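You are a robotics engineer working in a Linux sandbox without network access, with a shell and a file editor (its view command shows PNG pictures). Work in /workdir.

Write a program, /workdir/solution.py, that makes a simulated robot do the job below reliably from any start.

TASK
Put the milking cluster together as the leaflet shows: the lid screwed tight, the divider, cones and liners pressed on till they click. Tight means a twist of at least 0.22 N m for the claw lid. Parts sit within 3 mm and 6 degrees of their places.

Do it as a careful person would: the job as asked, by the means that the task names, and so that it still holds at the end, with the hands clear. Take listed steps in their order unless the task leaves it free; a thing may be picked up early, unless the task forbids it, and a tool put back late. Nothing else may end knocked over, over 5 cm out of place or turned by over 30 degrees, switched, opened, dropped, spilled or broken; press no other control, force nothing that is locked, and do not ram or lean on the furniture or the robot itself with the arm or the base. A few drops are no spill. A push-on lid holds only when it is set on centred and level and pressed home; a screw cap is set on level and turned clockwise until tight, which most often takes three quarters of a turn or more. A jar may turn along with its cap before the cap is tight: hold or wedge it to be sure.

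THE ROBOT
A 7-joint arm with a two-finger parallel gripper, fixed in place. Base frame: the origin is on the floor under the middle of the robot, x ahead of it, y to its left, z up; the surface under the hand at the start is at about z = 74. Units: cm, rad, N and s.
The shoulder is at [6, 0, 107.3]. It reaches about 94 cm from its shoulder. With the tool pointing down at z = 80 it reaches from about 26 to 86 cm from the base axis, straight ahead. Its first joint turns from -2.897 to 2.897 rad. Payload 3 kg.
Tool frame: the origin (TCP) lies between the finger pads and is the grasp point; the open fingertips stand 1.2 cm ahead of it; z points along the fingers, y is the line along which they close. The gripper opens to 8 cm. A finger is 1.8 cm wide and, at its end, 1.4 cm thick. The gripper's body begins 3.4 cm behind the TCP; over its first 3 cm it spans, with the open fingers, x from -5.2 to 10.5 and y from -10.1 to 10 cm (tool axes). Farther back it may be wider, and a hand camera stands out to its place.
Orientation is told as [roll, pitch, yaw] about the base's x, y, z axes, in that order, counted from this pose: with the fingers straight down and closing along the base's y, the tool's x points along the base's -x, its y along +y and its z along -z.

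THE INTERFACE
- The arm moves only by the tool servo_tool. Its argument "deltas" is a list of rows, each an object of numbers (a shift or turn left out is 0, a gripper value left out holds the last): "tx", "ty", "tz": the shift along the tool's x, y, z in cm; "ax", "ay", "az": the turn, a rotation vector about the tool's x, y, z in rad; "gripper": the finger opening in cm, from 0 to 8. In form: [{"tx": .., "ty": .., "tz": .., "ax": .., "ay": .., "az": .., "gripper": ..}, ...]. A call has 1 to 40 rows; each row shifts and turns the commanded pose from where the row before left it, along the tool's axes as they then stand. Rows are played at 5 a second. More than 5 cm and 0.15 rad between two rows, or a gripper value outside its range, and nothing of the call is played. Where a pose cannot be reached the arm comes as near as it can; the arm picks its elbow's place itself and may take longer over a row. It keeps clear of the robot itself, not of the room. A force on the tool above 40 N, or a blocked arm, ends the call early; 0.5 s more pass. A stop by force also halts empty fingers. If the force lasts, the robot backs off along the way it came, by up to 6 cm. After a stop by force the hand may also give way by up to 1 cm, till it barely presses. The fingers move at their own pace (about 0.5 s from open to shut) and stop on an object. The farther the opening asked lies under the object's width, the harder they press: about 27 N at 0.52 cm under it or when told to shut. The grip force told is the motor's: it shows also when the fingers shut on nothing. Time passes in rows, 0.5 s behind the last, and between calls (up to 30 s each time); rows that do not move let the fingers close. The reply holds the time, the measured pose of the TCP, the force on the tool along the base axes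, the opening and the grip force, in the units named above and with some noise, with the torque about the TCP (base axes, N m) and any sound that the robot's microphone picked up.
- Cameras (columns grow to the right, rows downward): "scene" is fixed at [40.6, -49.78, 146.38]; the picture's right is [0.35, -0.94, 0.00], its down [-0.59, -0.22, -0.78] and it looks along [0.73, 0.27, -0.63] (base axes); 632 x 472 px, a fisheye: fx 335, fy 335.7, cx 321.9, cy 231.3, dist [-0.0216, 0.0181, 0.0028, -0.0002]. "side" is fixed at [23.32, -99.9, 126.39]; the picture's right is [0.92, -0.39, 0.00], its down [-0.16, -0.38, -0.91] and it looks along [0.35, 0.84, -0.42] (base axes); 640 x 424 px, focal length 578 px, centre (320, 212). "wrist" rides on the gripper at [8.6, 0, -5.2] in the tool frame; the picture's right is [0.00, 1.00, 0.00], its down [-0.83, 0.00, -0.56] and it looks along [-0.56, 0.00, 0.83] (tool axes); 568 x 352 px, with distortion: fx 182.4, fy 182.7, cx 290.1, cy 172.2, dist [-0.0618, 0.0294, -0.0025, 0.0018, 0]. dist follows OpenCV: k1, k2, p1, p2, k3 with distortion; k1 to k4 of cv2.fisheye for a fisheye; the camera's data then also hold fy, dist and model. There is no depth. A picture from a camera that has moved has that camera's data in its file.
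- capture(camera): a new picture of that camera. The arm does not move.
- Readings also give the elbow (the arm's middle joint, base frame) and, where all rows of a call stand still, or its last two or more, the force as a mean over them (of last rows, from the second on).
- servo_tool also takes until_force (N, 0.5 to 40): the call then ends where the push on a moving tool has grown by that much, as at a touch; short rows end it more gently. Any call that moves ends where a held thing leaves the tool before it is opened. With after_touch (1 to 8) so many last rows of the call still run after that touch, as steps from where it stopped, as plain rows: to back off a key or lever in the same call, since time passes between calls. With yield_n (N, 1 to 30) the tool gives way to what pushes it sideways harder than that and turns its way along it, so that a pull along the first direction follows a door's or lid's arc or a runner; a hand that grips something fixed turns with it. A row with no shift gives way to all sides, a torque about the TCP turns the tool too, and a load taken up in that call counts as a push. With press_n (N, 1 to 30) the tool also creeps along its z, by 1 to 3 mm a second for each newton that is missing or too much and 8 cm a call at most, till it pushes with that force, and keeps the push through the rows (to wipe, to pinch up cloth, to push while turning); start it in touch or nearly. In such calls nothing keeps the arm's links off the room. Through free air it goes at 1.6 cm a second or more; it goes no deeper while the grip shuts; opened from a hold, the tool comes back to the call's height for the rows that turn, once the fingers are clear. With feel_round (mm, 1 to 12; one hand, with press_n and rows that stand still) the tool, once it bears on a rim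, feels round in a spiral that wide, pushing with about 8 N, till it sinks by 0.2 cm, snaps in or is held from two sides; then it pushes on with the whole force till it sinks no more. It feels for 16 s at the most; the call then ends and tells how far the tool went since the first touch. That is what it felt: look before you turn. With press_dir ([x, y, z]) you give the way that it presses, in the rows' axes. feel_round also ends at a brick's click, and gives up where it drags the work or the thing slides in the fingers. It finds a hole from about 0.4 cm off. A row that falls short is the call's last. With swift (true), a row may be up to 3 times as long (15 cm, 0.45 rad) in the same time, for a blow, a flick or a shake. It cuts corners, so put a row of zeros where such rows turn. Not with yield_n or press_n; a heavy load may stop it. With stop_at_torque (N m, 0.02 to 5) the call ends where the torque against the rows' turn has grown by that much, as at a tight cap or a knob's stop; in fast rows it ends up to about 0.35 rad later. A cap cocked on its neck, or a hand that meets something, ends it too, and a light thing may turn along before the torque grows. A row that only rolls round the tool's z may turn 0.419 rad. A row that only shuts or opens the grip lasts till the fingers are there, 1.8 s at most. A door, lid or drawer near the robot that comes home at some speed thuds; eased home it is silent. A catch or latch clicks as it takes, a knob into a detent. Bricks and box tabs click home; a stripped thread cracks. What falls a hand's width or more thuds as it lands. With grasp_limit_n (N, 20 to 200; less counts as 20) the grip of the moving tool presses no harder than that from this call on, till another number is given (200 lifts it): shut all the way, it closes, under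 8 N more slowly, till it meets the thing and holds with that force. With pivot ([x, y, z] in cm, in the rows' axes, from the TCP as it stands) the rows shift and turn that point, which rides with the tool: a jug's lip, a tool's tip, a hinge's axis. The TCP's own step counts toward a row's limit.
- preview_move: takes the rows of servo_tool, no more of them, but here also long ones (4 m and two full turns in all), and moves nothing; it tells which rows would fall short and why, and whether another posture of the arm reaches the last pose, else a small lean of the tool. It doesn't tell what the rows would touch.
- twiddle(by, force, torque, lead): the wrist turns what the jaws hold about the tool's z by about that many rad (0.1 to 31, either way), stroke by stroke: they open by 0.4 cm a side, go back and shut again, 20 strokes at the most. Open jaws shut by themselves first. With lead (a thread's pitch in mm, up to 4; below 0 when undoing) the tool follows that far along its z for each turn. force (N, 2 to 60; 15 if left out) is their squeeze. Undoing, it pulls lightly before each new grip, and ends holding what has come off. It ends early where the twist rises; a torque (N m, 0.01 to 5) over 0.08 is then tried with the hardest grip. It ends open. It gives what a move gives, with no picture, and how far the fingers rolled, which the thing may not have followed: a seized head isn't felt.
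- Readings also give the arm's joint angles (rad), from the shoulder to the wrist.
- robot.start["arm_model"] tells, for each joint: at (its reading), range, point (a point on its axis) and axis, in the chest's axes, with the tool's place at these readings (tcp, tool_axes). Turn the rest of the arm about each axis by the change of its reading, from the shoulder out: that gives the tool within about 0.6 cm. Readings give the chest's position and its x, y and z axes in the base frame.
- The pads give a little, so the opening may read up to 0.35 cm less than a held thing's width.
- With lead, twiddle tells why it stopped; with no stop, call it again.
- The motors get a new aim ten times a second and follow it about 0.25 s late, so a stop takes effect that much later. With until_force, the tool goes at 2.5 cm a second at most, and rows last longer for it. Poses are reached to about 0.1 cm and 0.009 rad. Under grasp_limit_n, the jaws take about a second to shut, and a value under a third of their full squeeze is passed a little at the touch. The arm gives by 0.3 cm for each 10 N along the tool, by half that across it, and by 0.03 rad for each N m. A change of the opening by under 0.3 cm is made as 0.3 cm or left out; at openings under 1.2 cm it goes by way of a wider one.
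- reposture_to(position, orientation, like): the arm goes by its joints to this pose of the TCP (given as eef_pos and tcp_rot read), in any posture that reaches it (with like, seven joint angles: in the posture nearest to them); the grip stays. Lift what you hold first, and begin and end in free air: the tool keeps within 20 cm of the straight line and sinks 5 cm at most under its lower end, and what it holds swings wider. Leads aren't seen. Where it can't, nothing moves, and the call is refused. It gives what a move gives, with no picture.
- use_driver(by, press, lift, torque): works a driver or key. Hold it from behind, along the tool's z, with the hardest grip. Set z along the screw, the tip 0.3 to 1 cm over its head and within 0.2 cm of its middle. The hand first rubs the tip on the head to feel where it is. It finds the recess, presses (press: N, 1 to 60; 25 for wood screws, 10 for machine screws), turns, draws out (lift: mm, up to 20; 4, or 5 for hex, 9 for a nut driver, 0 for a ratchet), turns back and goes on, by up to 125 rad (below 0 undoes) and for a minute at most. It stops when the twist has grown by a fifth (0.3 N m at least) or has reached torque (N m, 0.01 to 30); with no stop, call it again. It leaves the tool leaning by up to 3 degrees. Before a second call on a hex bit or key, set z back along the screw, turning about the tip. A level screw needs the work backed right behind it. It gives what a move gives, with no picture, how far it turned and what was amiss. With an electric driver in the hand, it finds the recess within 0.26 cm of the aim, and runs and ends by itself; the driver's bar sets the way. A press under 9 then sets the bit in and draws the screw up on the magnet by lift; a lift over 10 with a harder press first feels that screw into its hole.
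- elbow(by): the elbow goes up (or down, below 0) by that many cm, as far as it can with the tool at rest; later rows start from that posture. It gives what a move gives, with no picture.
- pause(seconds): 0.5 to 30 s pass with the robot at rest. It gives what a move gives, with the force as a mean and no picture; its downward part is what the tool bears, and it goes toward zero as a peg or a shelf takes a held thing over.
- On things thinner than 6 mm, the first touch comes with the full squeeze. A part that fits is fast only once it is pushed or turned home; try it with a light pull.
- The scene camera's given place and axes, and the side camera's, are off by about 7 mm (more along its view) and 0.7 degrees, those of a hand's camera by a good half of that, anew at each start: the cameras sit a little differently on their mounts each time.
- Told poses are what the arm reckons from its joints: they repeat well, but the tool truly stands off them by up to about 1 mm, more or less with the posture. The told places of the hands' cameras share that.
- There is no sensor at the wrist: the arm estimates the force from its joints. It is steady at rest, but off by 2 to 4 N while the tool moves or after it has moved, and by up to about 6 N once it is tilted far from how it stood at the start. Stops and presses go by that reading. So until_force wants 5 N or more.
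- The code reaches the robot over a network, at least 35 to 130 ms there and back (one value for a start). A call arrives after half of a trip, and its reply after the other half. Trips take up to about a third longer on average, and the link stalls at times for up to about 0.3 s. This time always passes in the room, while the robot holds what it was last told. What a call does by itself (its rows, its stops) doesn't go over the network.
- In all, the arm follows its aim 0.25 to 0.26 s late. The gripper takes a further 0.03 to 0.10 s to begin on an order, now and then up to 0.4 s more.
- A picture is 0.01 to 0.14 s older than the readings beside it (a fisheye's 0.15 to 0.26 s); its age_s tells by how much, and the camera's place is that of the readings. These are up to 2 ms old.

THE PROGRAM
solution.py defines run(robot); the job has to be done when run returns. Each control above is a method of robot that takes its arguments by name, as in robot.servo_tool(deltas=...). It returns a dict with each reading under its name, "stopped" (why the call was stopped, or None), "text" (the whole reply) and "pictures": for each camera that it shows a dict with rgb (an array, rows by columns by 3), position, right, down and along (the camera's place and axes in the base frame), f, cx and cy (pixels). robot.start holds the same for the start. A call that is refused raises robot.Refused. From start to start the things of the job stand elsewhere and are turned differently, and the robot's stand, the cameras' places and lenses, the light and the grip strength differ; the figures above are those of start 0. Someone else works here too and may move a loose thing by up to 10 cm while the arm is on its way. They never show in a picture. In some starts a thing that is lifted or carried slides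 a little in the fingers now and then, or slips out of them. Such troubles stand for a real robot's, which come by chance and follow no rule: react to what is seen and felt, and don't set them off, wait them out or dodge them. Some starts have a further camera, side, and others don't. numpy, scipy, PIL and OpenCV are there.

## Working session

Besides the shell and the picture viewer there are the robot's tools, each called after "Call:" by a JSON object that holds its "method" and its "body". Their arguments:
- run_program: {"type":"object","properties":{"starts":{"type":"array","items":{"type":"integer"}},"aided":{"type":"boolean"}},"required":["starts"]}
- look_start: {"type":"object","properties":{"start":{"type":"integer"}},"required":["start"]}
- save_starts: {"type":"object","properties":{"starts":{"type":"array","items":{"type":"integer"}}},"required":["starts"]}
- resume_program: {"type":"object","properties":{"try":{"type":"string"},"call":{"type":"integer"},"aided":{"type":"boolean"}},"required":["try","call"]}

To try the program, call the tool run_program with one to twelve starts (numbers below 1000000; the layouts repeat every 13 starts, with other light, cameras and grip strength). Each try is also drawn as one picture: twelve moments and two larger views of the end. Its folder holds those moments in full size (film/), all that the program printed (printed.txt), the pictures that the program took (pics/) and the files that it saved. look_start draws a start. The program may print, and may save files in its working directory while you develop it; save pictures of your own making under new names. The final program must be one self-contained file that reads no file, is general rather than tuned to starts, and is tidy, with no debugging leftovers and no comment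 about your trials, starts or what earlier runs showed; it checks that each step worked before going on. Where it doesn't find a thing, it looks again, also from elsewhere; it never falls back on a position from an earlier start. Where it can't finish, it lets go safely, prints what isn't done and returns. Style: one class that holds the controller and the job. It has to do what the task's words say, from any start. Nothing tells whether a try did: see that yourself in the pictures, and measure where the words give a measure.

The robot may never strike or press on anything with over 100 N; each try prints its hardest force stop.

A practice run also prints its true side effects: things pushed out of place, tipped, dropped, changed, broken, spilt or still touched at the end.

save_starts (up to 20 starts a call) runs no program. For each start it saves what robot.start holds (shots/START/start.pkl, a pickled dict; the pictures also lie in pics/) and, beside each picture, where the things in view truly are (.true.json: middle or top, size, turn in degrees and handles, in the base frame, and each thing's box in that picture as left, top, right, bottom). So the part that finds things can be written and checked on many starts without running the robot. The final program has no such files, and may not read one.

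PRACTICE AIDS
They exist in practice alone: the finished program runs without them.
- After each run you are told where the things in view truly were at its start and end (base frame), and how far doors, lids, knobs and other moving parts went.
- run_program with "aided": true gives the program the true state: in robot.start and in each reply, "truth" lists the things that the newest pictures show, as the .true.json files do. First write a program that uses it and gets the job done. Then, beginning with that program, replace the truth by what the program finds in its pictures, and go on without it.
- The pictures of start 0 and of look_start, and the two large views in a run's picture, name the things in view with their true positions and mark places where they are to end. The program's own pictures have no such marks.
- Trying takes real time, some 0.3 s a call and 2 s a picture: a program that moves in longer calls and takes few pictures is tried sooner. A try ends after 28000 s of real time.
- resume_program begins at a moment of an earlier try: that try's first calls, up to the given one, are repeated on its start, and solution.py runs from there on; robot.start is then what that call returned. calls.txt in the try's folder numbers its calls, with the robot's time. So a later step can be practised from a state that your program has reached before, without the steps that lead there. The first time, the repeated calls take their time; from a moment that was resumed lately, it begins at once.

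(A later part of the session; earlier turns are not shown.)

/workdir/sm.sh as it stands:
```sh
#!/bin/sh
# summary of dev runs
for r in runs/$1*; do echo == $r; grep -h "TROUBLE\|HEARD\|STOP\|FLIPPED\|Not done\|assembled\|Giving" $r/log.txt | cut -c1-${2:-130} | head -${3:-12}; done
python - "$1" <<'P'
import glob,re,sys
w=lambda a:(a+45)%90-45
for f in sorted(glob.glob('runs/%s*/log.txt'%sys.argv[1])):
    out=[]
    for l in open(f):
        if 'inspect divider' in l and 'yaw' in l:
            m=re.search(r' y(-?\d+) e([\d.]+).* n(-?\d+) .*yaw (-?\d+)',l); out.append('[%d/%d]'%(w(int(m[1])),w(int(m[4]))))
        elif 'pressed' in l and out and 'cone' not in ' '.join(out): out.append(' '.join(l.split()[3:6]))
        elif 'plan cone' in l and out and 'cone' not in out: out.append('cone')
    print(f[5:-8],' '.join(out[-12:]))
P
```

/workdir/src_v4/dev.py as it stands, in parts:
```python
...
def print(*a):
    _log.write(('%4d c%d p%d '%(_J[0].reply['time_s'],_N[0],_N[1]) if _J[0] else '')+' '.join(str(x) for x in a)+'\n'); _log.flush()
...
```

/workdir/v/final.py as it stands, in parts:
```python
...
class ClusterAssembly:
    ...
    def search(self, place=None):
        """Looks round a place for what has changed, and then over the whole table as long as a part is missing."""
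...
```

Call:
{"method": "run_program", "body": {"starts": [107,108,109,110,111,112,113], "aided": true}}

```text
start 107: the program ran to its end; ended at 2002 s after 1536 calls; force stops 1, the hardest at 47 N; side effects: none; picture: runs/040_start107/film.png
truly, at the start (base frame, cm): valve ball middle [53.3, 46.2, 75.0], turned -71.0 degrees; claw seal middle [77.7, 39.3, 75.8], turned -92.0 degrees; teat cup shell middle [75.5, -49.7, 79.9], turned 105.0 degrees; teat cup shell middle [54.3, -11.0, 79.9], turned 165.0 degrees; teat cup shell middle [54.3, -26.1, 79.9], turned 85.0 degrees; teat cup shell middle [62.6, -44.2, 79.9], turned -3.0 degrees; claw lid middle [79.1, 20.1, 76.8], turned 15.0 degrees; air divider middle [81.4, 4.2, 75.1], turned 51.0 degrees; amber sight cone middle [60.5, 25.0, 76.1], turned -52.0 degrees; teat cup liner middle [64.7, 23.7, 76.1], turned 153.0 degrees; amber sight cone middle [54.9, 53.5, 76.1], turned 117.0 degrees; teat cup liner middle [79.4, -8.7, 76.1], turned -153.0 degrees; amber sight cone middle [80.4, 11.4, 76.1], turned 79.0 degrees; teat cup liner middle [70.2, -24.6, 76.3], turned -19.0 degrees; amber sight cone middle [67.3, 34.5, 76.1], turned -91.0 degrees; teat cup liner middle [66.8, -34.9, 76.1], turned -169.0 degrees
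truly, at the end (base frame, cm): valve ball middle [66.9, 2.0, 77.2], turned -66.0 degrees; claw seal middle [67.0, 2.0, 78.7], turned -79.0 degrees; teat cup shell middle [60.0, -4.4, 86.4], turned -90.0 degrees; teat cup shell middle [72.9, 8.4, 86.4], turned -89.0 degrees; teat cup shell middle [72.8, -4.4, 86.4], turned -89.0 degrees; teat cup shell middle [60.0, 8.4, 86.4], turned -90.0 degrees; claw lid middle [67.0, 2.0, 80.9], turned -149.0 degrees; air divider middle [67.0, 2.0, 83.0], turned 89.0 degrees; amber sight cone middle [73.4, -4.4, 80.2], turned -108.0 degrees; teat cup liner middle [73.5, 8.4, 90.2], turned -133.0 degrees; amber sight cone middle [60.6, -4.4, 80.2], turned 68.0 degrees; teat cup liner middle [60.6, 8.4, 90.2], turned -84.0 degrees; amber sight cone middle [73.4, 8.4, 80.2], turned 58.0 degrees; teat cup liner middle [73.4, -4.4, 90.2], turned -99.0 degrees; amber sight cone middle [60.6, 8.4, 80.2], turned -88.0 degrees; teat cup liner middle [60.6, -4.4, 90.2], turned -75.0 degrees

start 108: the program ran to its end; ended at 1836 s after 1339 calls; force stops 0; side effects: none; picture: runs/040_start108/film.png
truly, at the start (base frame, cm): valve ball middle [49.0, 22.6, 75.0], turned 124.0 degrees; claw seal middle [78.7, 40.1, 75.8], turned -90.0 degrees; teat cup shell middle [50.6, 4.7, 79.9], turned 50.0 degrees; teat cup shell middle [62.4, -20.6, 79.9], turned 103.0 degrees; teat cup shell middle [57.6, -29.4, 79.9], turned 125.0 degrees; teat cup shell middle [66.9, -39.8, 79.9], turned 75.0 degrees; claw lid middle [74.4, 24.3, 76.8], turned 6.0 degrees; air divider middle [65.4, 26.0, 75.1], turned -43.0 degrees; amber sight cone middle [62.2, 46.8, 76.1], turned -161.0 degrees; teat cup liner middle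 [78.2, 4.1, 76.1], turned -49.0 degrees; amber sight cone middle [64.8, 34.2, 76.1], turned -106.0 degrees; teat cup liner middle [70.0, -20.2, 76.1], turned 134.0 degrees; amber sight cone middle [57.7, 21.9, 76.1], turned -111.0 degrees; teat cup liner middle [67.3, -13.1, 76.1], turned 148.0 degrees; amber sight cone middle [63.6, 53.4, 76.1], turned -9.0 degrees; teat cup liner middle [85.1, -36.2, 76.3], turned 151.0 degrees
truly, at the end (base frame, cm): valve ball middle [67.1, 7.0, 77.2], turned 124.0 degrees; claw seal middle [67.0, 7.0, 78.7], turned -74.0 degrees; teat cup shell middle [72.8, 13.4, 86.4], turned -93.0 degrees; teat cup shell middle [72.8, 0.6, 86.4], turned -87.0 degrees; teat cup shell middle [60.0, 13.4, 86.4], turned -88.0 degrees; teat cup shell middle [60.0, 0.6, 86.4], turned -90.0 degrees; claw lid middle [67.0, 7.0, 80.9], turned 146.0 degrees; air divider middle [67.0, 7.0, 83.0], turned -88.0 degrees; amber sight cone middle [60.6, 13.4, 80.2], turned 137.0 degrees; teat cup liner middle [73.4, 0.6, 90.2], turned -79.0 degrees; amber sight cone middle [73.4, 0.6, 80.2], turned -142.0 degrees; teat cup liner middle [73.4, 13.3, 90.2], turned -47.0 degrees; amber sight cone middle [73.4, 13.4, 80.2], turned -124.0 degrees; teat cup liner middle [60.6, 13.4, 90.2], turned 134.0 degrees; amber sight cone middle [60.6, 0.6, 80.2], turned 12.0 degrees; teat cup liner middle [60.6, 0.6, 90.2], turned -76.0 degrees

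start 109: the program ran to its end; ended at 1879 s after 1303 calls; force stops 0; side effects: none; picture: runs/040_start109/film.png
truly, at the start (base frame, cm): valve ball middle [78.3, 3.6, 75.0], turned -169.0 degrees; claw seal middle [76.8, 31.2, 75.8], turned -85.0 degrees; teat cup shell middle [67.1, -27.2, 79.9], turned 171.0 degrees; teat cup shell middle [43.4, -25.5, 79.9], turned -160.0 degrees; teat cup shell middle [52.3, -11.3, 79.9], turned -124.0 degrees; teat cup shell middle [57.2, -53.2, 79.9], turned -75.0 degrees; claw lid middle [79.9, 11.9, 76.8], turned -116.0 degrees; air divider middle [67.3, 42.1, 75.1], turned 166.0 degrees; amber sight cone middle [53.6, 21.4, 76.1], turned -120.0 degrees; teat cup liner middle [79.3, -11.2, 76.2], turned -42.0 degrees; amber sight cone middle [42.3, -5.7, 76.1], turned 25.0 degrees; teat cup liner middle [83.9, -45.7, 76.1], turned -64.0 degrees; amber sight cone middle [62.7, 10.4, 76.1], turned 32.0 degrees; teat cup liner middle [66.3, -41.9, 76.1], turned -125.0 degrees; amber sight cone middle [67.4, 26.8, 76.1], turned -108.0 degrees; teat cup liner middle [53.2, -42.8, 76.1], turned -126.0 degrees
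truly, at the end (base frame, cm): valve ball middle [67.0, -8.0, 77.2], turned 8.0 degrees; claw seal middle [67.0, -7.9, 78.7], turned -99.0 degrees; teat cup shell middle [72.8, -1.6, 86.4], turned -89.0 degrees; teat cup shell middle [60.1, -1.5, 86.4], turned -90.0 degrees; teat cup shell middle [72.8, -14.3, 86.4], turned -91.0 degrees; teat cup shell middle [60.1, -14.4, 86.4], turned -89.0 degrees; claw lid middle [67.0, -8.0, 80.9], turned 59.0 degrees; air divider middle [67.0, -8.0, 83.0], turned 88.0 degrees; amber sight cone middle [60.6, -1.6, 80.2], turned -120.0 degrees; teat cup liner middle [73.4, -14.3, 90.2], turned -101.0 degrees; amber sight cone middle [73.4, -14.4, 80.2], turned -66.0 degrees; teat cup liner middle [60.7, -14.4, 90.2], turned -46.0 degrees; amber sight cone middle [73.4, -1.6, 80.2], turned 36.0 degrees; teat cup liner middle [60.6, -1.5, 90.2], turned -90.0 degrees; amber sight cone middle [60.6, -14.4, 80.2], turned -115.0 degrees; teat cup liner middle [73.4, -1.6, 90.2], turned -113.0 degrees

start 110: the program ran to its end; ended at 1852 s after 1321 calls; force stops 0; side effects: none; picture: runs/040_start110/film.png
truly, at the start (base frame, cm): valve ball middle [81.2, 34.8, 75.8], turned 118.0 degrees; claw seal middle [78.0, 45.0, 75.8], turned -90.0 degrees; teat cup shell middle [60.4, -3.8, 79.9], turned -111.0 degrees; teat cup shell middle [65.1, -38.4, 79.9], turned -50.0 degrees; teat cup shell middle [45.0, 0.4, 79.9], turned -37.0 degrees; teat cup shell middle [52.6, -37.3, 79.9], turned -94.0 degrees; claw lid middle [63.5, 50.9, 76.0], turned 142.0 degrees; air divider middle [74.2, 28.9, 75.9], turned 65.0 degrees; amber sight cone middle [77.6, 16.5, 76.1], turned -155.0 degrees; teat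 cup liner middle [61.8, 9.3, 79.3], turned -6.0 degrees; amber sight cone middle [56.9, 19.1, 76.1], turned 173.0 degrees; teat cup liner middle [77.0, -1.4, 76.1], turned -53.0 degrees; amber sight cone middle [65.1, 21.3, 76.1], turned 37.0 degrees; teat cup liner middle [72.1, -24.7, 76.3], turned -32.0 degrees; amber sight cone middle [55.9, 27.4, 76.1], turned -162.0 degrees; teat cup liner middle [86.0, -36.5, 76.1], turned 74.0 degrees
truly, at the end (base frame, cm): valve ball middle [66.9, 7.0, 77.2], turned 97.0 degrees; claw seal middle [67.0, 7.0, 78.7], turned -77.0 degrees; teat cup shell middle [72.8, 0.6, 86.4], turned -92.0 degrees; teat cup shell middle [60.0, 13.4, 86.4], turned -92.0 degrees; teat cup shell middle [72.8, 13.4, 86.4], turned -88.0 degrees; teat cup shell middle [60.0, 0.6, 86.4], turned -91.0 degrees; claw lid middle [67.0, 7.0, 80.9], turned -93.0 degrees; air divider middle [67.0, 7.0, 83.0], turned 90.0 degrees; amber sight cone middle [73.4, 13.4, 80.2], turned -150.0 degrees; teat cup liner middle [73.4, 13.4, 90.2], turned -62.0 degrees; amber sight cone middle [60.6, 13.4, 80.2], turned -166.0 degrees; teat cup liner middle [60.6, 13.3, 90.2], turned -89.0 degrees; amber sight cone middle [73.4, 0.6, 80.2], turned 32.0 degrees; teat cup liner middle [73.4, 0.6, 90.2], turned 164.0 degrees; amber sight cone middle [60.6, 0.6, 80.2], turned 148.0 degrees; teat cup liner middle [60.6, 0.6, 90.2], turned -133.0 degrees

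start 111: the program ran to its end; ended at 2746 s after 1859 calls; force stops 0; side effects: none; picture: runs/040_start111/film.png
truly, at the start (base frame, cm): valve ball middle [72.3, 51.1, 75.0], turned 48.0 degrees; claw seal middle [78.0, 40.0, 75.8], turned -90.0 degrees; teat cup shell middle [56.3, 0.1, 79.9], turned -15.0 degrees; teat cup shell middle [79.1, -6.6, 79.9], turned 115.0 degrees; teat cup shell middle [65.8, -8.9, 79.9], turned 160.0 degrees; teat cup shell middle [55.6, -47.3, 79.9], turned -86.0 degrees; claw lid middle [45.7, 9.5, 76.0], turned -91.0 degrees; air divider middle [80.1, 0.9, 75.1], turned 167.0 degrees; amber sight cone middle [79.8, 12.2, 76.1], turned 169.0 degrees; teat cup liner middle [85.2, -38.1, 76.1], turned 106.0 degrees; amber sight cone middle [55.1, 11.8, 76.1], turned -10.0 degrees; teat cup liner middle [56.6, -21.7, 76.1], turned -170.0 degrees; amber sight cone middle [56.7, 37.4, 76.1], turned 114.0 degrees; teat cup liner middle [54.2, -37.2, 76.1], turned -25.0 degrees; amber sight cone middle [61.3, 48.9, 76.1], turned 90.0 degrees; teat cup liner middle [69.7, -19.3, 76.4], turned -158.0 degrees
truly, at the end (base frame, cm): valve ball middle [67.1, 1.9, 77.2], turned 106.0 degrees; claw seal middle [67.0, 2.0, 78.7], turned -45.0 degrees; teat cup shell middle [72.8, -4.4, 86.4], turned -87.0 degrees; teat cup shell middle [72.8, 8.4, 86.4], turned -89.0 degrees; teat cup shell middle [60.1, -4.4, 86.4], turned -91.0 degrees; teat cup shell middle [60.1, 8.3, 86.4], turned -88.0 degrees; claw lid middle [67.0, 2.0, 80.9], turned 56.0 degrees; air divider middle [67.0, 2.0, 83.0], turned -180.0 degrees; amber sight cone middle [73.4, -4.4, 80.2], turned -48.0 degrees; teat cup liner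 middle [60.6, -4.4, 90.2], turned -132.0 degrees; amber sight cone middle [73.4, 8.4, 80.2], turned 16.0 degrees; teat cup liner middle [73.4, -4.4, 90.2], turned 15.0 degrees; amber sight cone middle [60.6, 8.4, 80.2], turned 59.0 degrees; teat cup liner middle [60.7, 8.4, 90.2], turned -121.0 degrees; amber sight cone middle [60.6, -4.4, 80.2], turned -13.0 degrees; teat cup liner middle [73.4, 8.4, 90.2], turned -137.0 degrees

start 112: the program ran to its end; ended at 2130 s after 1548 calls; force stops 0; side effects: none; picture: runs/040_start112/film.png
truly, at the start (base frame, cm): valve ball middle [70.3, 29.1, 75.0], turned 52.0 degrees; claw seal middle [78.0, 50.0, 75.8], turned -90.0 degrees; teat cup shell middle [66.1, -34.6, 79.9], turned -132.0 degrees; teat cup shell middle [57.7, -3.4, 79.9], turned 81.0 degrees; teat cup shell middle [48.5, -11.3, 79.9], turned 69.0 degrees; teat cup shell middle [58.4, -16.1, 79.9], turned 9.0 degrees; claw lid middle [57.5, 23.1, 76.3], turned 139.0 degrees; air divider middle [60.7, 42.6, 75.1], turned -117.0 degrees; amber sight cone middle [47.5, 33.1, 76.1], turned -63.0 degrees; teat cup liner middle [73.7, 8.4, 77.3], turned -47.0 degrees; amber sight cone middle [81.0, 20.7, 76.1], turned -151.0 degrees; teat cup liner middle [88.1, -25.1, 76.1], turned -36.0 degrees; amber sight cone middle [66.2, 63.6, 76.1], turned 84.0 degrees; teat cup liner middle [77.2, 1.5, 76.1], turned -134.0 degrees; amber sight cone middle [47.8, 49.2, 76.1], turned 92.0 degrees; teat cup liner middle [50.9, -25.9, 76.1], turned 177.0 degrees
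truly, at the end (base frame, cm): valve ball middle [67.1, 11.9, 77.2], turned 41.0 degrees; claw seal middle [67.0, 11.9, 78.7], turned -86.0 degrees; teat cup shell middle [60.1, 5.6, 86.4], turned -90.0 degrees; teat cup shell middle [72.9, 18.3, 86.4], turned -87.0 degrees; teat cup shell middle [60.1, 18.4, 86.4], turned -88.0 degrees; teat cup shell middle [72.8, 5.6, 86.4], turned -88.0 degrees; claw lid middle [67.0, 12.0, 80.9], turned -53.0 degrees; air divider middle [67.0, 12.0, 83.0], turned -180.0 degrees; amber sight cone middle [73.4, 5.6, 80.2], turned -112.0 degrees; teat cup liner middle [73.4, 18.3, 90.2], turned -132.0 degrees; amber sight cone middle [73.4, 18.4, 80.2], turned -136.0 degrees; teat cup liner middle [60.7, 5.6, 90.2], turned 120.0 degrees; amber sight cone middle [60.6, 5.6, 80.2], turned -7.0 degrees; teat cup liner middle [60.7, 18.4, 90.2], turned -115.0 degrees; amber sight cone middle [60.6, 18.4, 80.2], turned 87.0 degrees; teat cup liner middle [73.4, 5.6, 90.2], turned 154.0 degrees

start 113: the program ran to its end; ended at 1727 s after 1278 calls; force stops 0; side effects: none; picture: runs/040_start113/film.png
truly, at the start (base frame, cm): valve ball middle [76.4, 29.1, 75.8], turned 89.0 degrees; claw seal middle [78.0, 45.0, 75.8], turned -90.0 degrees; teat cup shell middle [55.0, -8.0, 79.9], turned 104.0 degrees; teat cup shell middle [49.5, 2.7, 79.9], turned -112.0 degrees; teat cup shell middle [83.3, -36.1, 79.9], turned -91.0 degrees; teat cup shell middle [73.2, -46.3, 79.9], turned -109.0 degrees; claw lid middle [48.5, 50.9, 76.0], turned 2.0 degrees; air divider middle [87.8, 34.4, 75.1], turned -28.0 degrees; amber sight cone middle [59.3, 54.9, 76.1], turned -118.0 degrees; teat cup liner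 middle [80.0, 5.4, 76.1], turned -24.0 degrees; amber sight cone middle [80.8, 17.3, 76.1], turned 69.0 degrees; teat cup liner middle [65.3, 16.5, 76.4], turned 151.0 degrees; amber sight cone middle [57.1, 45.4, 76.1], turned -66.0 degrees; teat cup liner middle [59.0, -28.6, 76.1], turned 134.0 degrees; amber sight cone middle [67.5, 46.4, 76.1], turned -35.0 degrees; teat cup liner middle [51.6, -23.3, 76.1], turned 157.0 degrees
truly, at the end (base frame, cm): valve ball middle [67.0, 7.0, 77.2], turned 44.0 degrees; claw seal middle [67.1, 7.0, 78.7], turned -90.0 degrees; teat cup shell middle [72.8, 0.6, 86.4], turned -88.0 degrees; teat cup shell middle [72.8, 13.4, 86.4], turned -87.0 degrees; teat cup shell middle [60.0, 13.4, 86.4], turned -88.0 degrees; teat cup shell middle [60.0, 0.6, 86.4], turned -90.0 degrees; claw lid middle [67.0, 7.0, 80.9], turned 117.0 degrees; air divider middle [67.0, 7.0, 83.0], turned -92.0 degrees; amber sight cone middle [60.6, 0.6, 80.2], turned -77.0 degrees; teat cup liner middle [73.4, 0.6, 90.2], turned -86.0 degrees; amber sight cone middle [73.4, 13.4, 80.2], turned 73.0 degrees; teat cup liner middle [73.4, 13.4, 90.2], turned -177.0 degrees; amber sight cone middle [60.6, 13.4, 80.2], turned -126.0 degrees; teat cup liner middle [60.6, 0.6, 90.2], turned -160.0 degrees; amber sight cone middle [73.4, 0.6, 80.2], turned -60.0 degrees; teat cup liner middle [60.6, 13.4, 90.2], turned -136.0 degrees
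```

```bash
cd /workdir; ./sm.sh 040 150
```

```text
== runs/040_start107
1268 c964 p112   STOP servo_tool  at 47 N  [60.69, 8.32, 94.72] ['install', 'carry_out', 'mount_part', 'settle']
1269 c964 p112 TROUBLE the hand did not get to its place [60.52  8.44 92.95] p [60.69, 8.32, 94.72] F [-0.8, 0.3, 2.5] g 4.15/29.4 stopped in row 1: t
2002 c1536 p180 The cluster is assembled.
== runs/040_start108
1835 c1339 p148 The cluster is assembled.
== runs/040_start109
 806 c551 p70 TROUBLE the cone is not where it was [67.5  26.82 76.15] p [67.49, 26.82, 81.43] F [1.6, 0.3, 3.6] g 4.75/0.0   
1878 c1303 p151 The cluster is assembled.
== runs/040_start110
1851 c1321 p145 The cluster is assembled.
== runs/040_start111
 156 c92 p20 TROUBLE the shell slipped out [65.63 -9.45 74.  ] p [65.63, -9.45, 90.36] F [-0.3, -0.2, -1.7] g 0.0/26.4 stopped in row 6: the held thin
1561 c1041 p138   HEARD thud
1563 c1041 p138 TROUBLE the shell slipped out [56.03 32.19 74.  ] p [56.03, 32.19, 99.95] F [-1.6, -0.4, 0.9] g 0.0/26.0 the held thing left the tool;
2746 c1859 p246 The cluster is assembled.
== runs/040_start112
1261 c929 p109 TROUBLE the shell slipped out [ 47.89 -11.25  74.  ] p [47.89, -11.25, 92.3] F [0.1, 0.0, -1.3] g 0.0/24.5 stopped in row 8: the held t
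1389 c1022 p125 TROUBLE the shell slipped out [ 48.03 -11.41  74.  ] p [48.03, -11.41, 92.13] F [-0.4, 0.9, -1.6] g 0.0/24.1 stopped in row 7: the hel
2130 c1548 p183 The cluster is assembled.
== runs/040_start113
1727 c1278 p146 The cluster is assembled.
040_start107 [0/0] pressed 0.05 True [0/-1] cone
040_start108 [2/2] pressed 0.00 True [1/2] cone
040_start109 [-2/-2] pressed 0.02 True [-1/-2] cone
040_start110 [-1/0] pressed 0.07 True [0/0] cone
040_start111 [4/4] [-1/0] pressed 0.05 True [-1/0] cone
040_start112 [-2/-3] [-1/0] pressed 0.07 True [0/0] cone
040_start113 [-2/-2] cone
```

```bash
cd /workdir; grep -v push runs/040_start107/log.txt | awk '$1>1215 && $1<1400' | cut -c1-190 | head -24; echo; grep -v push runs/040_start112/log.txt | awk '$1>1230 && $1<1480' | cut -c1-190 | head -30
```

```text
1226 c932 p109   inspect shell [73.36 -4.4  86.41] t0 y178 e0.79 c0.79 m1.12 n47 [-0.04 -0.03  0.01] | true-est [-0.01 -0.02 -0.01] tilt 0 yaw -90
1226 c932 p109 plan shell [ 62.67 -43.58  79.9 ] t0 y-91 e0.84 c0.84 m1.15 n28 seat cost 0.2 w4.3 d0.0 lean0 tilt0 []
1234 c936 p110   track shell [ 62.6  -43.58  79.9 ] t0 y-93 e0.67 c0.67 m1.15 n28 shift 0.07 turn -2.2 | true-est [ 0.03 -0.07  0.  ] tilt 0 yaw -3
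1240 c941 p111   track shell [ 62.56 -43.63  79.9 ] t0 y-88 e0.68 c0.68 m1.15 n28 shift 0.06 turn 5.1 | true-est [ 0.02 -0.02  0.  ] tilt 0 yaw -3
1252 c951 p111     shut [ 0.47 -0.73 -0.68] p [62.6, -43.65, 84.22] F [-1.0, -0.3, 0.0] g 4.28/20.1  
1253 c952 p111   gripped p [62.6, -43.65, 84.22] F [-1.0, -0.3, 0.1] g 4.28/34.3  
1255 c953 p111   lifted [0. 0. 8.] p [62.57, -43.64, 92.24] F [-0.2, 0.9, -3.6] g 4.19/31.3  
1268 c963 p112   hold shell e0.39 [1.04 0.23 0.48] across 1.16 5.4 | true-est [-0.23  0.27 -2.1 ] tilt 2 yaw -105
1268 c964 p112   STOP servo_tool  at 47 N  [60.69, 8.32, 94.72] ['install', 'carry_out', 'mount_part', 'settle']
1269 c964 p112 TROUBLE the hand did not get to its place [60.52  8.44 92.95] p [60.69, 8.32, 94.72] F [-0.8, 0.3, 2.5] g 4.15/29.4 stopped in row 1: the force on the tool passed its limit at
1271 c965 p112   lifted [0. 0. 8.] p [60.65, 8.31, 102.6] F [-0.2, 1.5, -1.7] g 4.15/29.1  
1274 c968 p113   hold shell e0.22 [ 0.76  0.26 -0.15] across 0.64 1.3 | true-est [ 0.27  0.42 -2.05] tilt 3 yaw -165
1285 c978 p115   set down shell [ 56.89 -20.33  79.9 ] t0 y113 e0.81 c0.81 m1.15 n10 | true-est [0.02 0.02 0.  ] tilt 0 yaw -165
1320 c1004 p121   inspect shell [73.33 -4.38 86.48] t1 y176 e0.77 c0.77 m1.12 n21 [-0.07 -0.02  0.08] | true-est [ 0.02 -0.05 -0.07] tilt 0 yaw -90
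1339 c1020 p124   inspect shell [73.36 -4.38 86.43] t0 y179 e0.73 c0.73 m1.12 n47 [-0.04 -0.02  0.03] | true-est [-0.01 -0.02 -0.03] tilt 0 yaw -90
1356 c1034 p127   inspect shell [73.38  8.46 86.38] t1 y179 e0.71 c0.71 m0.96 n24 [-0.02  0.02 -0.02] | true-est [ 0.07 -0.07  0.02] tilt 0 yaw -89
1375 c1050 p130   inspect shell [73.41  8.45 86.38] t0 y179 e0.77 c0.77 m0.96 n57 [ 0.01  0.02 -0.02] | true-est [ 0.04 -0.06  0.02] tilt 0 yaw -89
1375 c1050 p130 plan shell [ 56.89 -20.33  79.9 ] t0 y113 e0.81 c0.81 m1.15 n10 seat cost 0.3 w4.3 d0.0 lean0 tilt0 []
1387 c1057 p131   track shell [ 56.89 -20.34  79.9 ] t0 y107 e0.77 c0.77 m1.15 n10 shift 0.01 turn -5.9 | true-est [-0.03  0.01 -0.  ] tilt 0 yaw -165
1392 c1061 p132   track shell [ 56.88 -20.31  79.9 ] t0 y112 e0.71 c0.71 m1.15 n10 shift 0.03 turn 5.1 | true-est [ 0.02 -0.   -0.  ] tilt 0 yaw -165

1239 c911 p108   track shell [ 48.01 -11.22  79.9 ] t0 y-21 e0.75 c0.75 m1.09 n25 shift 0.09 turn 2.3 | true-est [-0.03  0.12  0.  ] tilt 0 yaw 69
1246 c917 p109   track shell [ 48.   -11.25  79.9 ] t0 y-20 e0.66 c0.66 m1.09 n25 shift 0.03 turn 1.0 | true-est [-0.01  0.14  0.  ] tilt 0 yaw 69
1258 c927 p109     shut [0.39 0.23 0.99] p [48.0, -11.21, 84.4] F [0.2, 0.7, -0.4] g 4.28/18.1  
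1259 c928 p109   gripped p [48.0, -11.2, 84.4] F [0.1, 0.8, -0.4] g 4.28/31.0  
1261 c929 p109 TROUBLE the shell slipped out [ 47.89 -11.25  74.  ] p [47.89, -11.25, 92.3] F [0.1, 0.0, -1.3] g 0.0/24.5 stopped in row 8: the held thing left the tool; the commanded pose i
1283 c946 p112   on seat? shell [62.16 16.81 87.3 ] t21 y-173 e0.37 c0.37 m0.00 n0
1283 c946 p112   on seat? shell [61.63  4.8  87.19] t11 y180 e0.44 c0.44 m0.00 n0
1283 c946 p112   found shell [ 48.05 -11.35  79.9 ] t0 y-25 e0.85 c0.85 m1.17 n10
1302 c955 p114   confirm shell [ 48.06 -11.33  79.9 ] t0 y-28 e0.80 c0.80 m0.92 n2 | true-est [ 0.05  0.08 -0.  ] tilt 0 yaw 69 [(0, 0.92), (0, 0.92), (90, 0.17), (180, 0.51)]
1322 c970 p117   inspect shell [73.5  18.28 86.37] t1 y-180 e0.66 c0.66 m1.20 n31 [ 0.07 -0.03 -0.03] | true-est [-0.05  0.02  0.02] tilt 0 yaw -87
1338 c984 p120   inspect shell [73.35  5.49 86.49] t0 y-179 e0.77 c0.77 m1.10 n24 [-0.07 -0.02  0.09] | true-est [-0.    0.02 -0.09] tilt 0 yaw -89
1358 c1000 p123   inspect shell [73.36  5.48 86.48] t0 y-179 e0.71 c0.71 m1.10 n50 [-0.07 -0.03  0.08] | true-est [-0.01  0.02 -0.08] tilt 0 yaw -89
1358 c1000 p123 plan shell [ 48.06 -11.33  79.9 ] t0 y-28 e0.80 c0.80 m0.92 n2 seat cost 0.4 w4.3 d0.0 lean8 tilt8 []
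1368 c1005 p124   track shell [ 48.02 -11.4   79.9 ] t0 y-22 e0.74 c0.74 m0.92 n2 shift 0.09 turn 6.2 | true-est [ 0.07  0.11 -0.  ] tilt 0 yaw 69
1375 c1011 p125   track shell [ 48.06 -11.44  79.9 ] t0 y-18 e0.65 c0.65 m0.92 n2 shift 0.05 turn 3.4 | true-est [ 0.02  0.11 -0.  ] tilt 0 yaw 69
1386 c1020 p125     shut [-0.1   0.14  0.14] p [48.05, -11.43, 84.29] F [0.4, 0.7, 0.0] g 4.18/18.8  
1387 c1021 p125   gripped p [48.05, -11.43, 84.29] F [0.6, 0.4, -0.2] g 4.18/30.9  
1389 c1022 p125 TROUBLE the shell slipped out [ 48.03 -11.41  74.  ] p [48.03, -11.41, 92.13] F [-0.4, 0.9, -1.6] g 0.0/24.1 stopped in row 7: the held thing left the tool; the commanded pos
1412 c1040 p128   on seat? shell [61.32 16.36 87.91] t24 y-174 e0.38 c0.38 m0.00 n0
1412 c1040 p128   on seat? shell [61.01  5.71 86.1 ] t3 y177 e0.44 c0.44 m0.00 n0
1412 c1040 p128   found shell [ 48.07 -11.38  79.9 ] t0 y-27 e0.83 c0.83 m1.16 n12
1432 c1049 p130   confirm shell [ 48.08 -11.37  79.9 ] t0 y-29 e0.78 c0.78 m0.90 n3 | true-est [ 0.04  0.14 -0.  ] tilt 0 yaw 67 [(0, 0.9), (0, 0.9), (90, 0.21), (180, 0.49)]
1451 c1064 p133   inspect shell [73.48 18.3  86.39] t1 y-179 e0.63 c0.63 m1.20 n30 [ 0.05 -0.01 -0.01] | true-est [-0.03  0.01 -0.  ] tilt 0 yaw -87
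1471 c1080 p136   inspect shell [73.46 18.29 86.43] t0 y-179 e0.78 c0.78 m1.20 n57 [ 0.03 -0.02  0.03] | true-est [-0.01  0.02 -0.03] tilt 0 yaw -87
```

```bash
cd /workdir; grep -v push runs/040_start111/log.txt | awk '($1>130 && $1<260) || ($1>1530 && $1<2000)' | cut -c1-190 | head -60; grep -h "slipped out" runs/03*/log.txt | awk '{print $6}' | sort | uniq -c
```

```text
 133 c74 p19   track shell [65.66 -9.4  79.9 ] t0 y69 e0.64 c0.64 m0.89 n31 shift 0.05 turn -0.1 | true-est [-0.05 -0.02 -0.  ] tilt 0 yaw 160
 140 c80 p20   track shell [65.65 -9.4  79.9 ] t0 y67 e0.50 c0.50 m0.89 n31 shift 0.01 turn -2.7 | true-est [-0.06 -0.   -0.  ] tilt 0 yaw 160
 153 c90 p20     shut [-0.35  0.45  0.07] p [65.61, -9.39, 84.22] F [-0.2, -0.8, -1.7] g 4.27/20.6  
 154 c91 p20   gripped p [65.61, -9.39, 84.22] F [0.0, -0.7, -1.7] g 4.27/33.4  
 156 c92 p20 TROUBLE the shell slipped out [65.63 -9.45 74.  ] p [65.63, -9.45, 90.36] F [-0.3, -0.2, -1.7] g 0.0/26.4 stopped in row 6: the held thing left the tool; the commanded pose is  
 173 c106 p23   found shell [65.65 -9.36 79.9 ] t0 y67 e0.72 c0.72 m0.99 n25
 199 c115 p25   confirm shell [65.6  -9.38 79.9 ] t0 y65 e0.74 c0.74 m0.89 n11 | true-est [-0.03 -0.02  0.  ] tilt 0 yaw 157 [(0, 0.89), (0, 0.88), (90, 0.26), (180, 0.41)]
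 199 c115 p25 clear liner [ 69.93 -19.31  76.13] t77 y18 e0.61 c0.86 m1.02
 199 c115 p25 plan liner [ 69.93 -19.31  76.13] t77 y18 e0.61 c0.86 m1.02 spare cost 0.6 w5.4 d0.0 lean64 tilt15 ['rack']
 199 c115 p25 clear rack [ 76.72 -28.64  77.98] t0 y2 e0.51 c0.51 m0.67
 199 c115 p25 rack [ 76.72 -28.64  74.  ] [ 67.72 -28.91  74.  ]
 234 c124 p25     shut [-3.07  0.83  0.41] p [76.63, -28.69, 82.07] F [-3.3, 1.4, 1.7] g 7.0/19.5  
 235 c125 p25   gripped p [76.62, -28.69, 82.06] F [-1.7, -0.6, -0.2] g 6.98/34.0  
 243 c128 p25   slid p [67.56, -28.97, 82.07] F [0.2, 0.3, -14.0] g 6.98/33.9  
1535 c1021 p137   track shell [45.92 45.6  79.9 ] t0 y57 e0.69 c0.69 m0.89 n2 shift 0.15 turn 0.7 | true-est [-1.03 -0.56  0.  ] tilt 0 yaw -88
1543 c1027 p138   track shell [45.91 45.55 79.9 ] t0 y50 e0.68 c0.68 m0.89 n2 shift 0.06 turn -6.5 | true-est [-1.06 -0.47  0.  ] tilt 0 yaw -88
1555 c1036 p138     shut [-0.16  0.07 -0.04] p [45.83, 45.55, 84.32] F [-2.2, -0.6, 0.5] g 4.25/20.7  
1556 c1037 p138   gripped p [45.83, 45.55, 84.32] F [-2.3, -0.6, 0.5] g 4.25/34.5  
1558 c1038 p138   lifted [0. 0. 8.] p [45.88, 45.54, 92.21] F [0.7, -0.5, 0.0] g 4.25/34.2  
1561 c1041 p138   HEARD thud
1563 c1041 p138 TROUBLE the shell slipped out [56.03 32.19 74.  ] p [56.03, 32.19, 99.95] F [-1.6, -0.4, 0.9] g 0.0/26.0 the held thing left the tool; the commanded pose is now the measured 
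1583 c1057 p141   on seat? shell [62.11  9.34 86.21] t20 y-180 e0.32 c0.32 m0.00 n0
1583 c1057 p141   on seat? shell [60.7  -4.38 86.9 ] t0 y180 e0.00 c0.00 m0.00 n0
1664 c1119 p158   on seat? shell [60.66  6.76 86.48] t16 y-174 e0.25 c0.25 m0.00 n0
1664 c1119 p158   on seat? shell [62.16 -3.42 86.03] t17 y178 e0.24 c0.24 m0.00 n0
1664 c1119 p158   found shell [67.36 33.3  76.2 ] t91 y5 e0.43 c0.43 m0.62 n3
1705 c1130 p160   confirm shell [67.13 33.41 76.67] t90 y140 e0.21 c0.21 m0.28 n0 | true-est [-0.05 -1.15 -0.33] tilt 90 yaw 83 [(70, 0.0), (0, 0.23), (90, 0.28), (180, 0.16)]
1705 c1130 p160   found shell [67.11 31.49 76.12] t90 y59 e0.38 c0.38 m0.60 n8
1742 c1140 p162   confirm shell [67.18 32.16 76.14] t90 y50 e0.58 c0.58 m0.66 n3 | true-est [-0.13 -0.02  0.06] tilt 90 yaw 83 [(90, 0.66), (0, 0.22), (90, 0.66), (180, 0.16)]
1765 c1154 p165   inspect shell [73.47  8.43 86.37] t1 y179 e0.57 c0.57 m0.99 n23 [-0.05  0.03 -0.03] | true-est [-0.12 -0.04  0.02] tilt 0 yaw -88
1786 c1170 p168   inspect shell [73.48  8.44 86.34] t0 y180 e0.70 c0.70 m0.99 n56 [-0.04  0.04 -0.06] | true-est [-0.13 -0.04  0.06] tilt 0 yaw -88
1805 c1184 p171   inspect shell [73.42 -4.49 86.52] t1 y177 e0.54 c0.54 m0.98 n15 [-0.09 -0.08  0.12] | true-est [-0.07 -0.04 -0.12] tilt 0 yaw -89
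1826 c1200 p174   inspect shell [73.45 -4.48 86.45] t1 y178 e0.60 c0.60 m0.98 n33 [-0.06 -0.07  0.05] | true-est [-0.09 -0.04 -0.06] tilt 0 yaw -89
1840 c1208 p174     shut [-0.15  0.04  0.08] p [73.51, -4.4, 90.82] F [-0.7, 0.0, -0.1] g 4.3/20.3  
1844 c1212 p174   lowered 0.01 p [73.5, -4.38, 90.81] F [-3.5, -0.7, 8.3] g 4.3/33.6   
1864 c1227 p177   inspect shell [73.45 -4.4  86.39] t0 y-177 e0.64 c0.64 m0.98 n29 [-0.06  0.01 -0.01] | true-est [0.   0.02 0.01] tilt 0 yaw -86
1886 c1243 p180   inspect shell [73.48 -4.38 86.39] t0 y-178 e0.70 c0.70 m0.98 n42 [-0.03  0.02 -0.01] | true-est [-0.03  0.    0.01] tilt 0 yaw -86
1886 c1243 p180 plan shell [ 56.29 -47.29  79.9 ] t0 y-180 e0.69 c0.69 m0.94 n17 seat cost 0.1 w4.3 d0.0 lean0 tilt0 []
1894 c1247 p181   track shell [ 56.21 -47.25  79.9 ] t0 y-174 e0.74 c0.74 m0.94 n17 shift 0.09 turn 5.9 | true-est [-0.06  0.01  0.  ] tilt 0 yaw -86
1902 c1253 p182   track shell [ 56.18 -47.26  79.9 ] t0 y-172 e0.70 c0.70 m0.94 n17 shift 0.03 turn 2.2 | true-est [-0.03  0.04  0.  ] tilt 0 yaw -86
1915 c1263 p182     shut [-0.13 -0.69 -0.22] p [56.24, -47.28, 84.25] F [-1.2, -0.6, 0.4] g 4.28/20.1  
1916 c1264 p182   gripped p [56.24, -47.28, 84.24] F [-1.2, -0.6, 0.5] g 4.28/34.0  
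1918 c1265 p182   lifted [0. 0. 8.] p [56.2, -47.28, 92.23] F [-1.0, -1.3, -0.3] g 4.28/33.3  
1931 c1274 p183   hold shell e0.67 [-0.09 -0.03  0.05] across 0.07 0.3 | true-est [-0.04  0.07  0.01] tilt 0 yaw -95
1953 c1290 p183   lowered 0.01 p [60.68, 8.4, 90.76] F [-5.3, -1.3, 9.5] g 4.28/34.1   | true-est [ 0.01  0.1  -0.01] tilt 0 yaw -94
1971 c1304 p186   inspect shell [60.73  8.47 86.09] t1 y175 e0.62 c0.62 m0.94 n32 [ 0.01  0.05 -0.31] | true-est [-0.18 -0.02  0.31] tilt 0 yaw -94
1989 c1316 p186     shut [-0.07  0.09  0.11] p [60.75, 8.42, 90.81] F [-1.4, 0.1, 1.3] g 4.16/19.8  
1993 c1320 p186   lowered 0.01 p [60.77, 8.41, 90.81] F [-4.9, -1.2, 10.8] g 4.16/33.6   
      3 ball
      8 cone
      3 divider
      3 lid
      4 liner
      3 seal
      4 shell
```

```bash
cd /workdir; grep -H -B2 "slipped out" runs/03*/log.txt | grep -v "^--" | sed 's/runs\///; s/\/log.txt//' | grep "slipped" | cut -c1-175; echo; python - <<'EOF'
import glob,re
for f in sorted(glob.glob('runs/0[34]*/log.txt')):
    out=[];kind=None
    for l in open(f):
        if ' track ' in l: kind=l.split()[4]
        if kind=='shell':
            if 'gripped' in l: g=re.search(r' g ([\d.]+)/([\d.]+)',l); out.append('%s/%.0f'%(g[1],float(g[2])))
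            if 'lifted' in l:
                g=re.search(r' g ([\d.]+)/([\d.]+)',l)
                if abs(float(g[1])-float(out[-1].split('/')[0]))>0.045: out[-1]+='>'+g[1]
            if 'slipped' in l: out[-1]+='!'
            if 'hold shell' in l and 'true' in l:
                z=float(re.search(r'true-est \[(.*?)\]',l)[1].split()[2])
                if abs(z)>0.25: out[-1]+='(z%.1f)'%z
    if f>'runs/032': print(f[5:-8],' '.join(out))
EOF
```

```text
030_start39: 220 c136 p25 TROUBLE the ball slipped out [62.32 -4.27 74.  ] p [62.32, -4.27, 91.15] F [-1.0, -0.2, 0.6] g 7.98/0.0  thud, thud, thud 
030_start40: 411 c288 p41 TROUBLE the lid slipped out [91.52 21.41 74.  ] p [91.52, 21.41, 83.74] F [1.8, -1.1, -2.1] g 0.0/23.2 stopped in row 8: the held thing left the tool
030_start42: 219 c132 p25 TROUBLE the ball slipped out [68.11  8.51 74.  ] p [68.11, 8.51, 91.04] F [1.6, -1.4, -0.3] g 7.95/0.0  thud 
030_start42: 579 c383 p56 TROUBLE the divider slipped out [66.96  2.   74.  ] p [66.96, 2.0, 92.31] F [2.4, 0.1, 0.6] g 8.01/0.0   
030_start44: 290 c185 p33 TROUBLE the seal slipped out [73.95 30.81 74.  ] p [73.95, 30.81, 84.56] F [0.6, -0.8, -1.0] g 7.97/0.0   
030_start44: 989 c656 p122 TROUBLE the divider slipped out [69.77 37.56 74.  ] p [69.77, 37.56, 87.64] F [-0.7, 0.4, -0.9] g 8.01/0.1  thud 
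030_start44:2484 c1660 p266 TROUBLE the cone slipped out [69.66  8.41 74.  ] p [69.66, 8.41, 92.14] F [0.9, -0.9, -0.4] g 8.01/0.1  thud 
030_start47: 240 c161 p30 TROUBLE the ball slipped out [68.87 17.29 74.  ] p [68.87, 17.29, 87.33] F [0.2, 0.4, 0.3] g 7.98/0.1  thud 
030_start47: 562 c419 p65 TROUBLE the lid slipped out [66.57 23.75 74.  ] p [66.57, 23.75, 84.9] F [-1.0, -0.6, 0.4] g 7.98/0.0  thud 
030_start47: 737 c523 p78 TROUBLE the divider slipped out [67.01 12.02 74.  ] p [67.01, 12.02, 92.34] F [0.5, -0.5, 0.0] g 7.98/0.0   
030_start49: 200 c131 p24 TROUBLE the seal slipped out [76.7  25.37 74.  ] p [76.7, 25.37, 92.99] F [-0.1, -1.0, 1.2] g 7.99/0.0  thud 
030_start49: 582 c405 p57 TROUBLE the cone slipped out [73.38 13.25 74.  ] p [73.38, 13.25, 89.89] F [-0.6, -0.3, 0.0] g 7.99/0.0   
030_start49: 835 c600 p78 TROUBLE the cone slipped out [68.8  28.32 74.  ] p [68.8, 28.32, 94.38] F [0.7, -0.7, 1.0] g 7.96/0.1  thud 
030_start49:1745 c1294 p166 TROUBLE the liner slipped out [73.36 -0.14 74.  ] p [73.36, -0.14, 105.1] F [-2.0, -2.4, 0.3] g 7.99/0.1   
031_start57: 234 c161 p29 TROUBLE the seal slipped out [74.04 31.13 74.  ] p [74.04, 31.13, 83.43] F [0.8, 1.6, -0.6] g 0.0/24.7 stopped in row 7: the held thing left the tool
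031_start62: 685 c511 p62 TROUBLE the cone slipped out [70.25 40.61 74.  ] p [70.25, 40.61, 93.51] F [1.1, -0.4, 0.8] g 0.0/27.7 the held thing left the tool; the commanded po
031_start62:1832 c1201 p234 TROUBLE the shell slipped out [ 67.18 -24.73  74.  ] p [67.18, -24.73, 89.29] F [0.5, -0.3, -1.2] g 0.0/24.8 stopped in row 5: the held thing left 
032_start52:1718 c1307 p152 TROUBLE the liner slipped out [ 88.01 -32.13  74.  ] p [88.01, -32.13, 88.69] F [0.7, 6.9, -7.7] g 4.8/0.0 the held thing left the tool; the comman
032_start58: 793 c575 p75 TROUBLE the cone slipped out [65.04 21.21 74.  ] p [65.04, 21.21, 85.73] F [-0.5, -0.8, 0.9] g 0.0/30.6 stopped in row 7: the held thing left the too
032_start59: 152 c96 p20 TROUBLE the liner slipped out [64.5  24.49 74.  ] p [64.5, 24.49, 94.39] F [-2.9, 5.0, 1.7] g 0.0/25.5 the held thing left the tool; the commanded pos
032_start59: 447 c320 p49 TROUBLE the shell slipped out [65.54 -9.57 74.  ] p [65.54, -9.57, 90.38] F [0.0, 0.1, -0.8] g 0.0/25.4 stopped in row 6: the held thing left the too
032_start59: 556 c397 p61 TROUBLE the lid slipped out [45.67  9.4  74.  ] p [45.67, 9.4, 80.57] F [-0.1, 0.0, -0.6] g 0.0/25.3 stopped in row 5: the held thing left the tool; 
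032_start59:1377 c1046 p132 TROUBLE the shell slipped out [45.74 45.54 74.  ] p [45.74, 45.54, 89.19] F [0.0, -0.8, 0.0] g 0.0/26.5 stopped in row 5: the held thing left the t
032_start61: 896 c636 p80 TROUBLE the cone slipped out [73.82 36.1  74.  ] p [73.82, 36.1, 93.2] F [-0.6, 0.7, 0.4] g 1.47/0.1  thud 
032_start61:1020 c731 p91 TROUBLE the cone slipped out [66.54 31.26 74.  ] p [66.54, 31.26, 94.6] F [0.4, -0.2, -0.2] g 0.0/27.1 the held thing left the tool; the commanded po
033_start58:1334 c1007 p123 TROUBLE the shell slipped out [60.73 -0.5  74.  ] p [60.73, -0.5, 99.22] F [0.9, 0.1, 1.2] g 0.0/30.9 the held thing left the tool; the commanded p
033_start61:1057 c737 p91 TROUBLE the cone slipped out [59.32 55.15 74.  ] p [59.32, 55.15, 85.99] F [-1.9, 1.0, 0.8] g 0.0/26.4 stopped in row 8: the held thing left the tool
033_start69:1910 c1391 p175 TROUBLE the liner slipped out [ 80.9  -28.19  74.  ] p [80.9, -28.19, 91.5] F [-1.3, 1.7, 3.8] g 0.0/32.0 the held thing left the tool; the command

032_start52 4.16/34 4.29/34 4.29/34 4.14/34 4.29/34
032_start55 4.24/42 4.16/43 4.28/43 4.2/44
032_start56 4.23/33 4.3/33 4.3/34 4.26/33
032_start57 4.2/34 4.29/34 4.27/34 4.29/34
032_start58 4.21/40 4.24/40 4.21/40 4.29/40 4.29/40
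032_start59 4.28/34 4.24/34! 4.2/34 4.32/34 4.28/34 4.2/35! 4.24/34 4.32/34
032_start61 4.22/36 4.19/35 4.19/35 4.22/34
032_start63 4.22/32 4.25/32 4.27/32 4.29/32 4.25/32 4.29/32
033_start52 4.22/34 4.2/34 7.0/34 4.27/34 4.27/34 4.25/34 4.27/34
033_start58 4.21/40 4.19/39 4.29/40 4.29/40 4.29/41! 4.21/40(z0.4) 4.24/41
033_start61 4.26/36 4.19/35 4.22/35 4.22/35
033_start66 4.29/37 4.26/36 4.29/37 4.17/38 4.29/37
033_start67 4.16/31 4.21/31 4.24/31 4.19/31 4.29/32
033_start68 4.27/42 4.19/42 4.3/42 4.19/42
033_start69 4.15/42 4.29/42 4.29/42 4.26/42
035_start102 4.21/42 4.28/42 4.3/42 4.28/42 4.19/42 4.26/42
035_start105 4.31/29(z-0.5) 4.23/29 4.31/29 4.23/29 4.28/29
035_start106 4.25/30 4.23/30 4.25/30 4.27/30 4.28/30
039_start102 4.23/42 4.26/43 4.27/42 4.28/42 4.17/42 4.3/42
039_start105 4.31/29 4.26/29 4.31/29 4.2/29 4.28/29
039_start106 4.23/30 4.3/30 4.3/30 4.27/30 4.28/30
040_start107 4.28/34 4.28/34 4.28/34>4.19(z-2.1)>4.15(z-2.0) 4.19/34 4.19/34
040_start108 4.15/34 4.29/35 4.29/36 4.18/35
040_start109 4.25/36 4.28/36 4.27/36 4.3/36 4.25/36
040_start110 4.24/41 4.3/41 4.3/41 4.3/41 4.29/41
040_start111 4.27/33! 6.98/34 4.25/34 4.27/34 4.3/34 4.28/34 4.25/34! 4.28/34 4.25/34 4.16/34
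040_start112 4.14/31 4.28/31 4.28/31! 4.18/31! 4.18/31 4.25/31
040_start113 4.27/40 4.3/40 4.2/40 4.3/40
```

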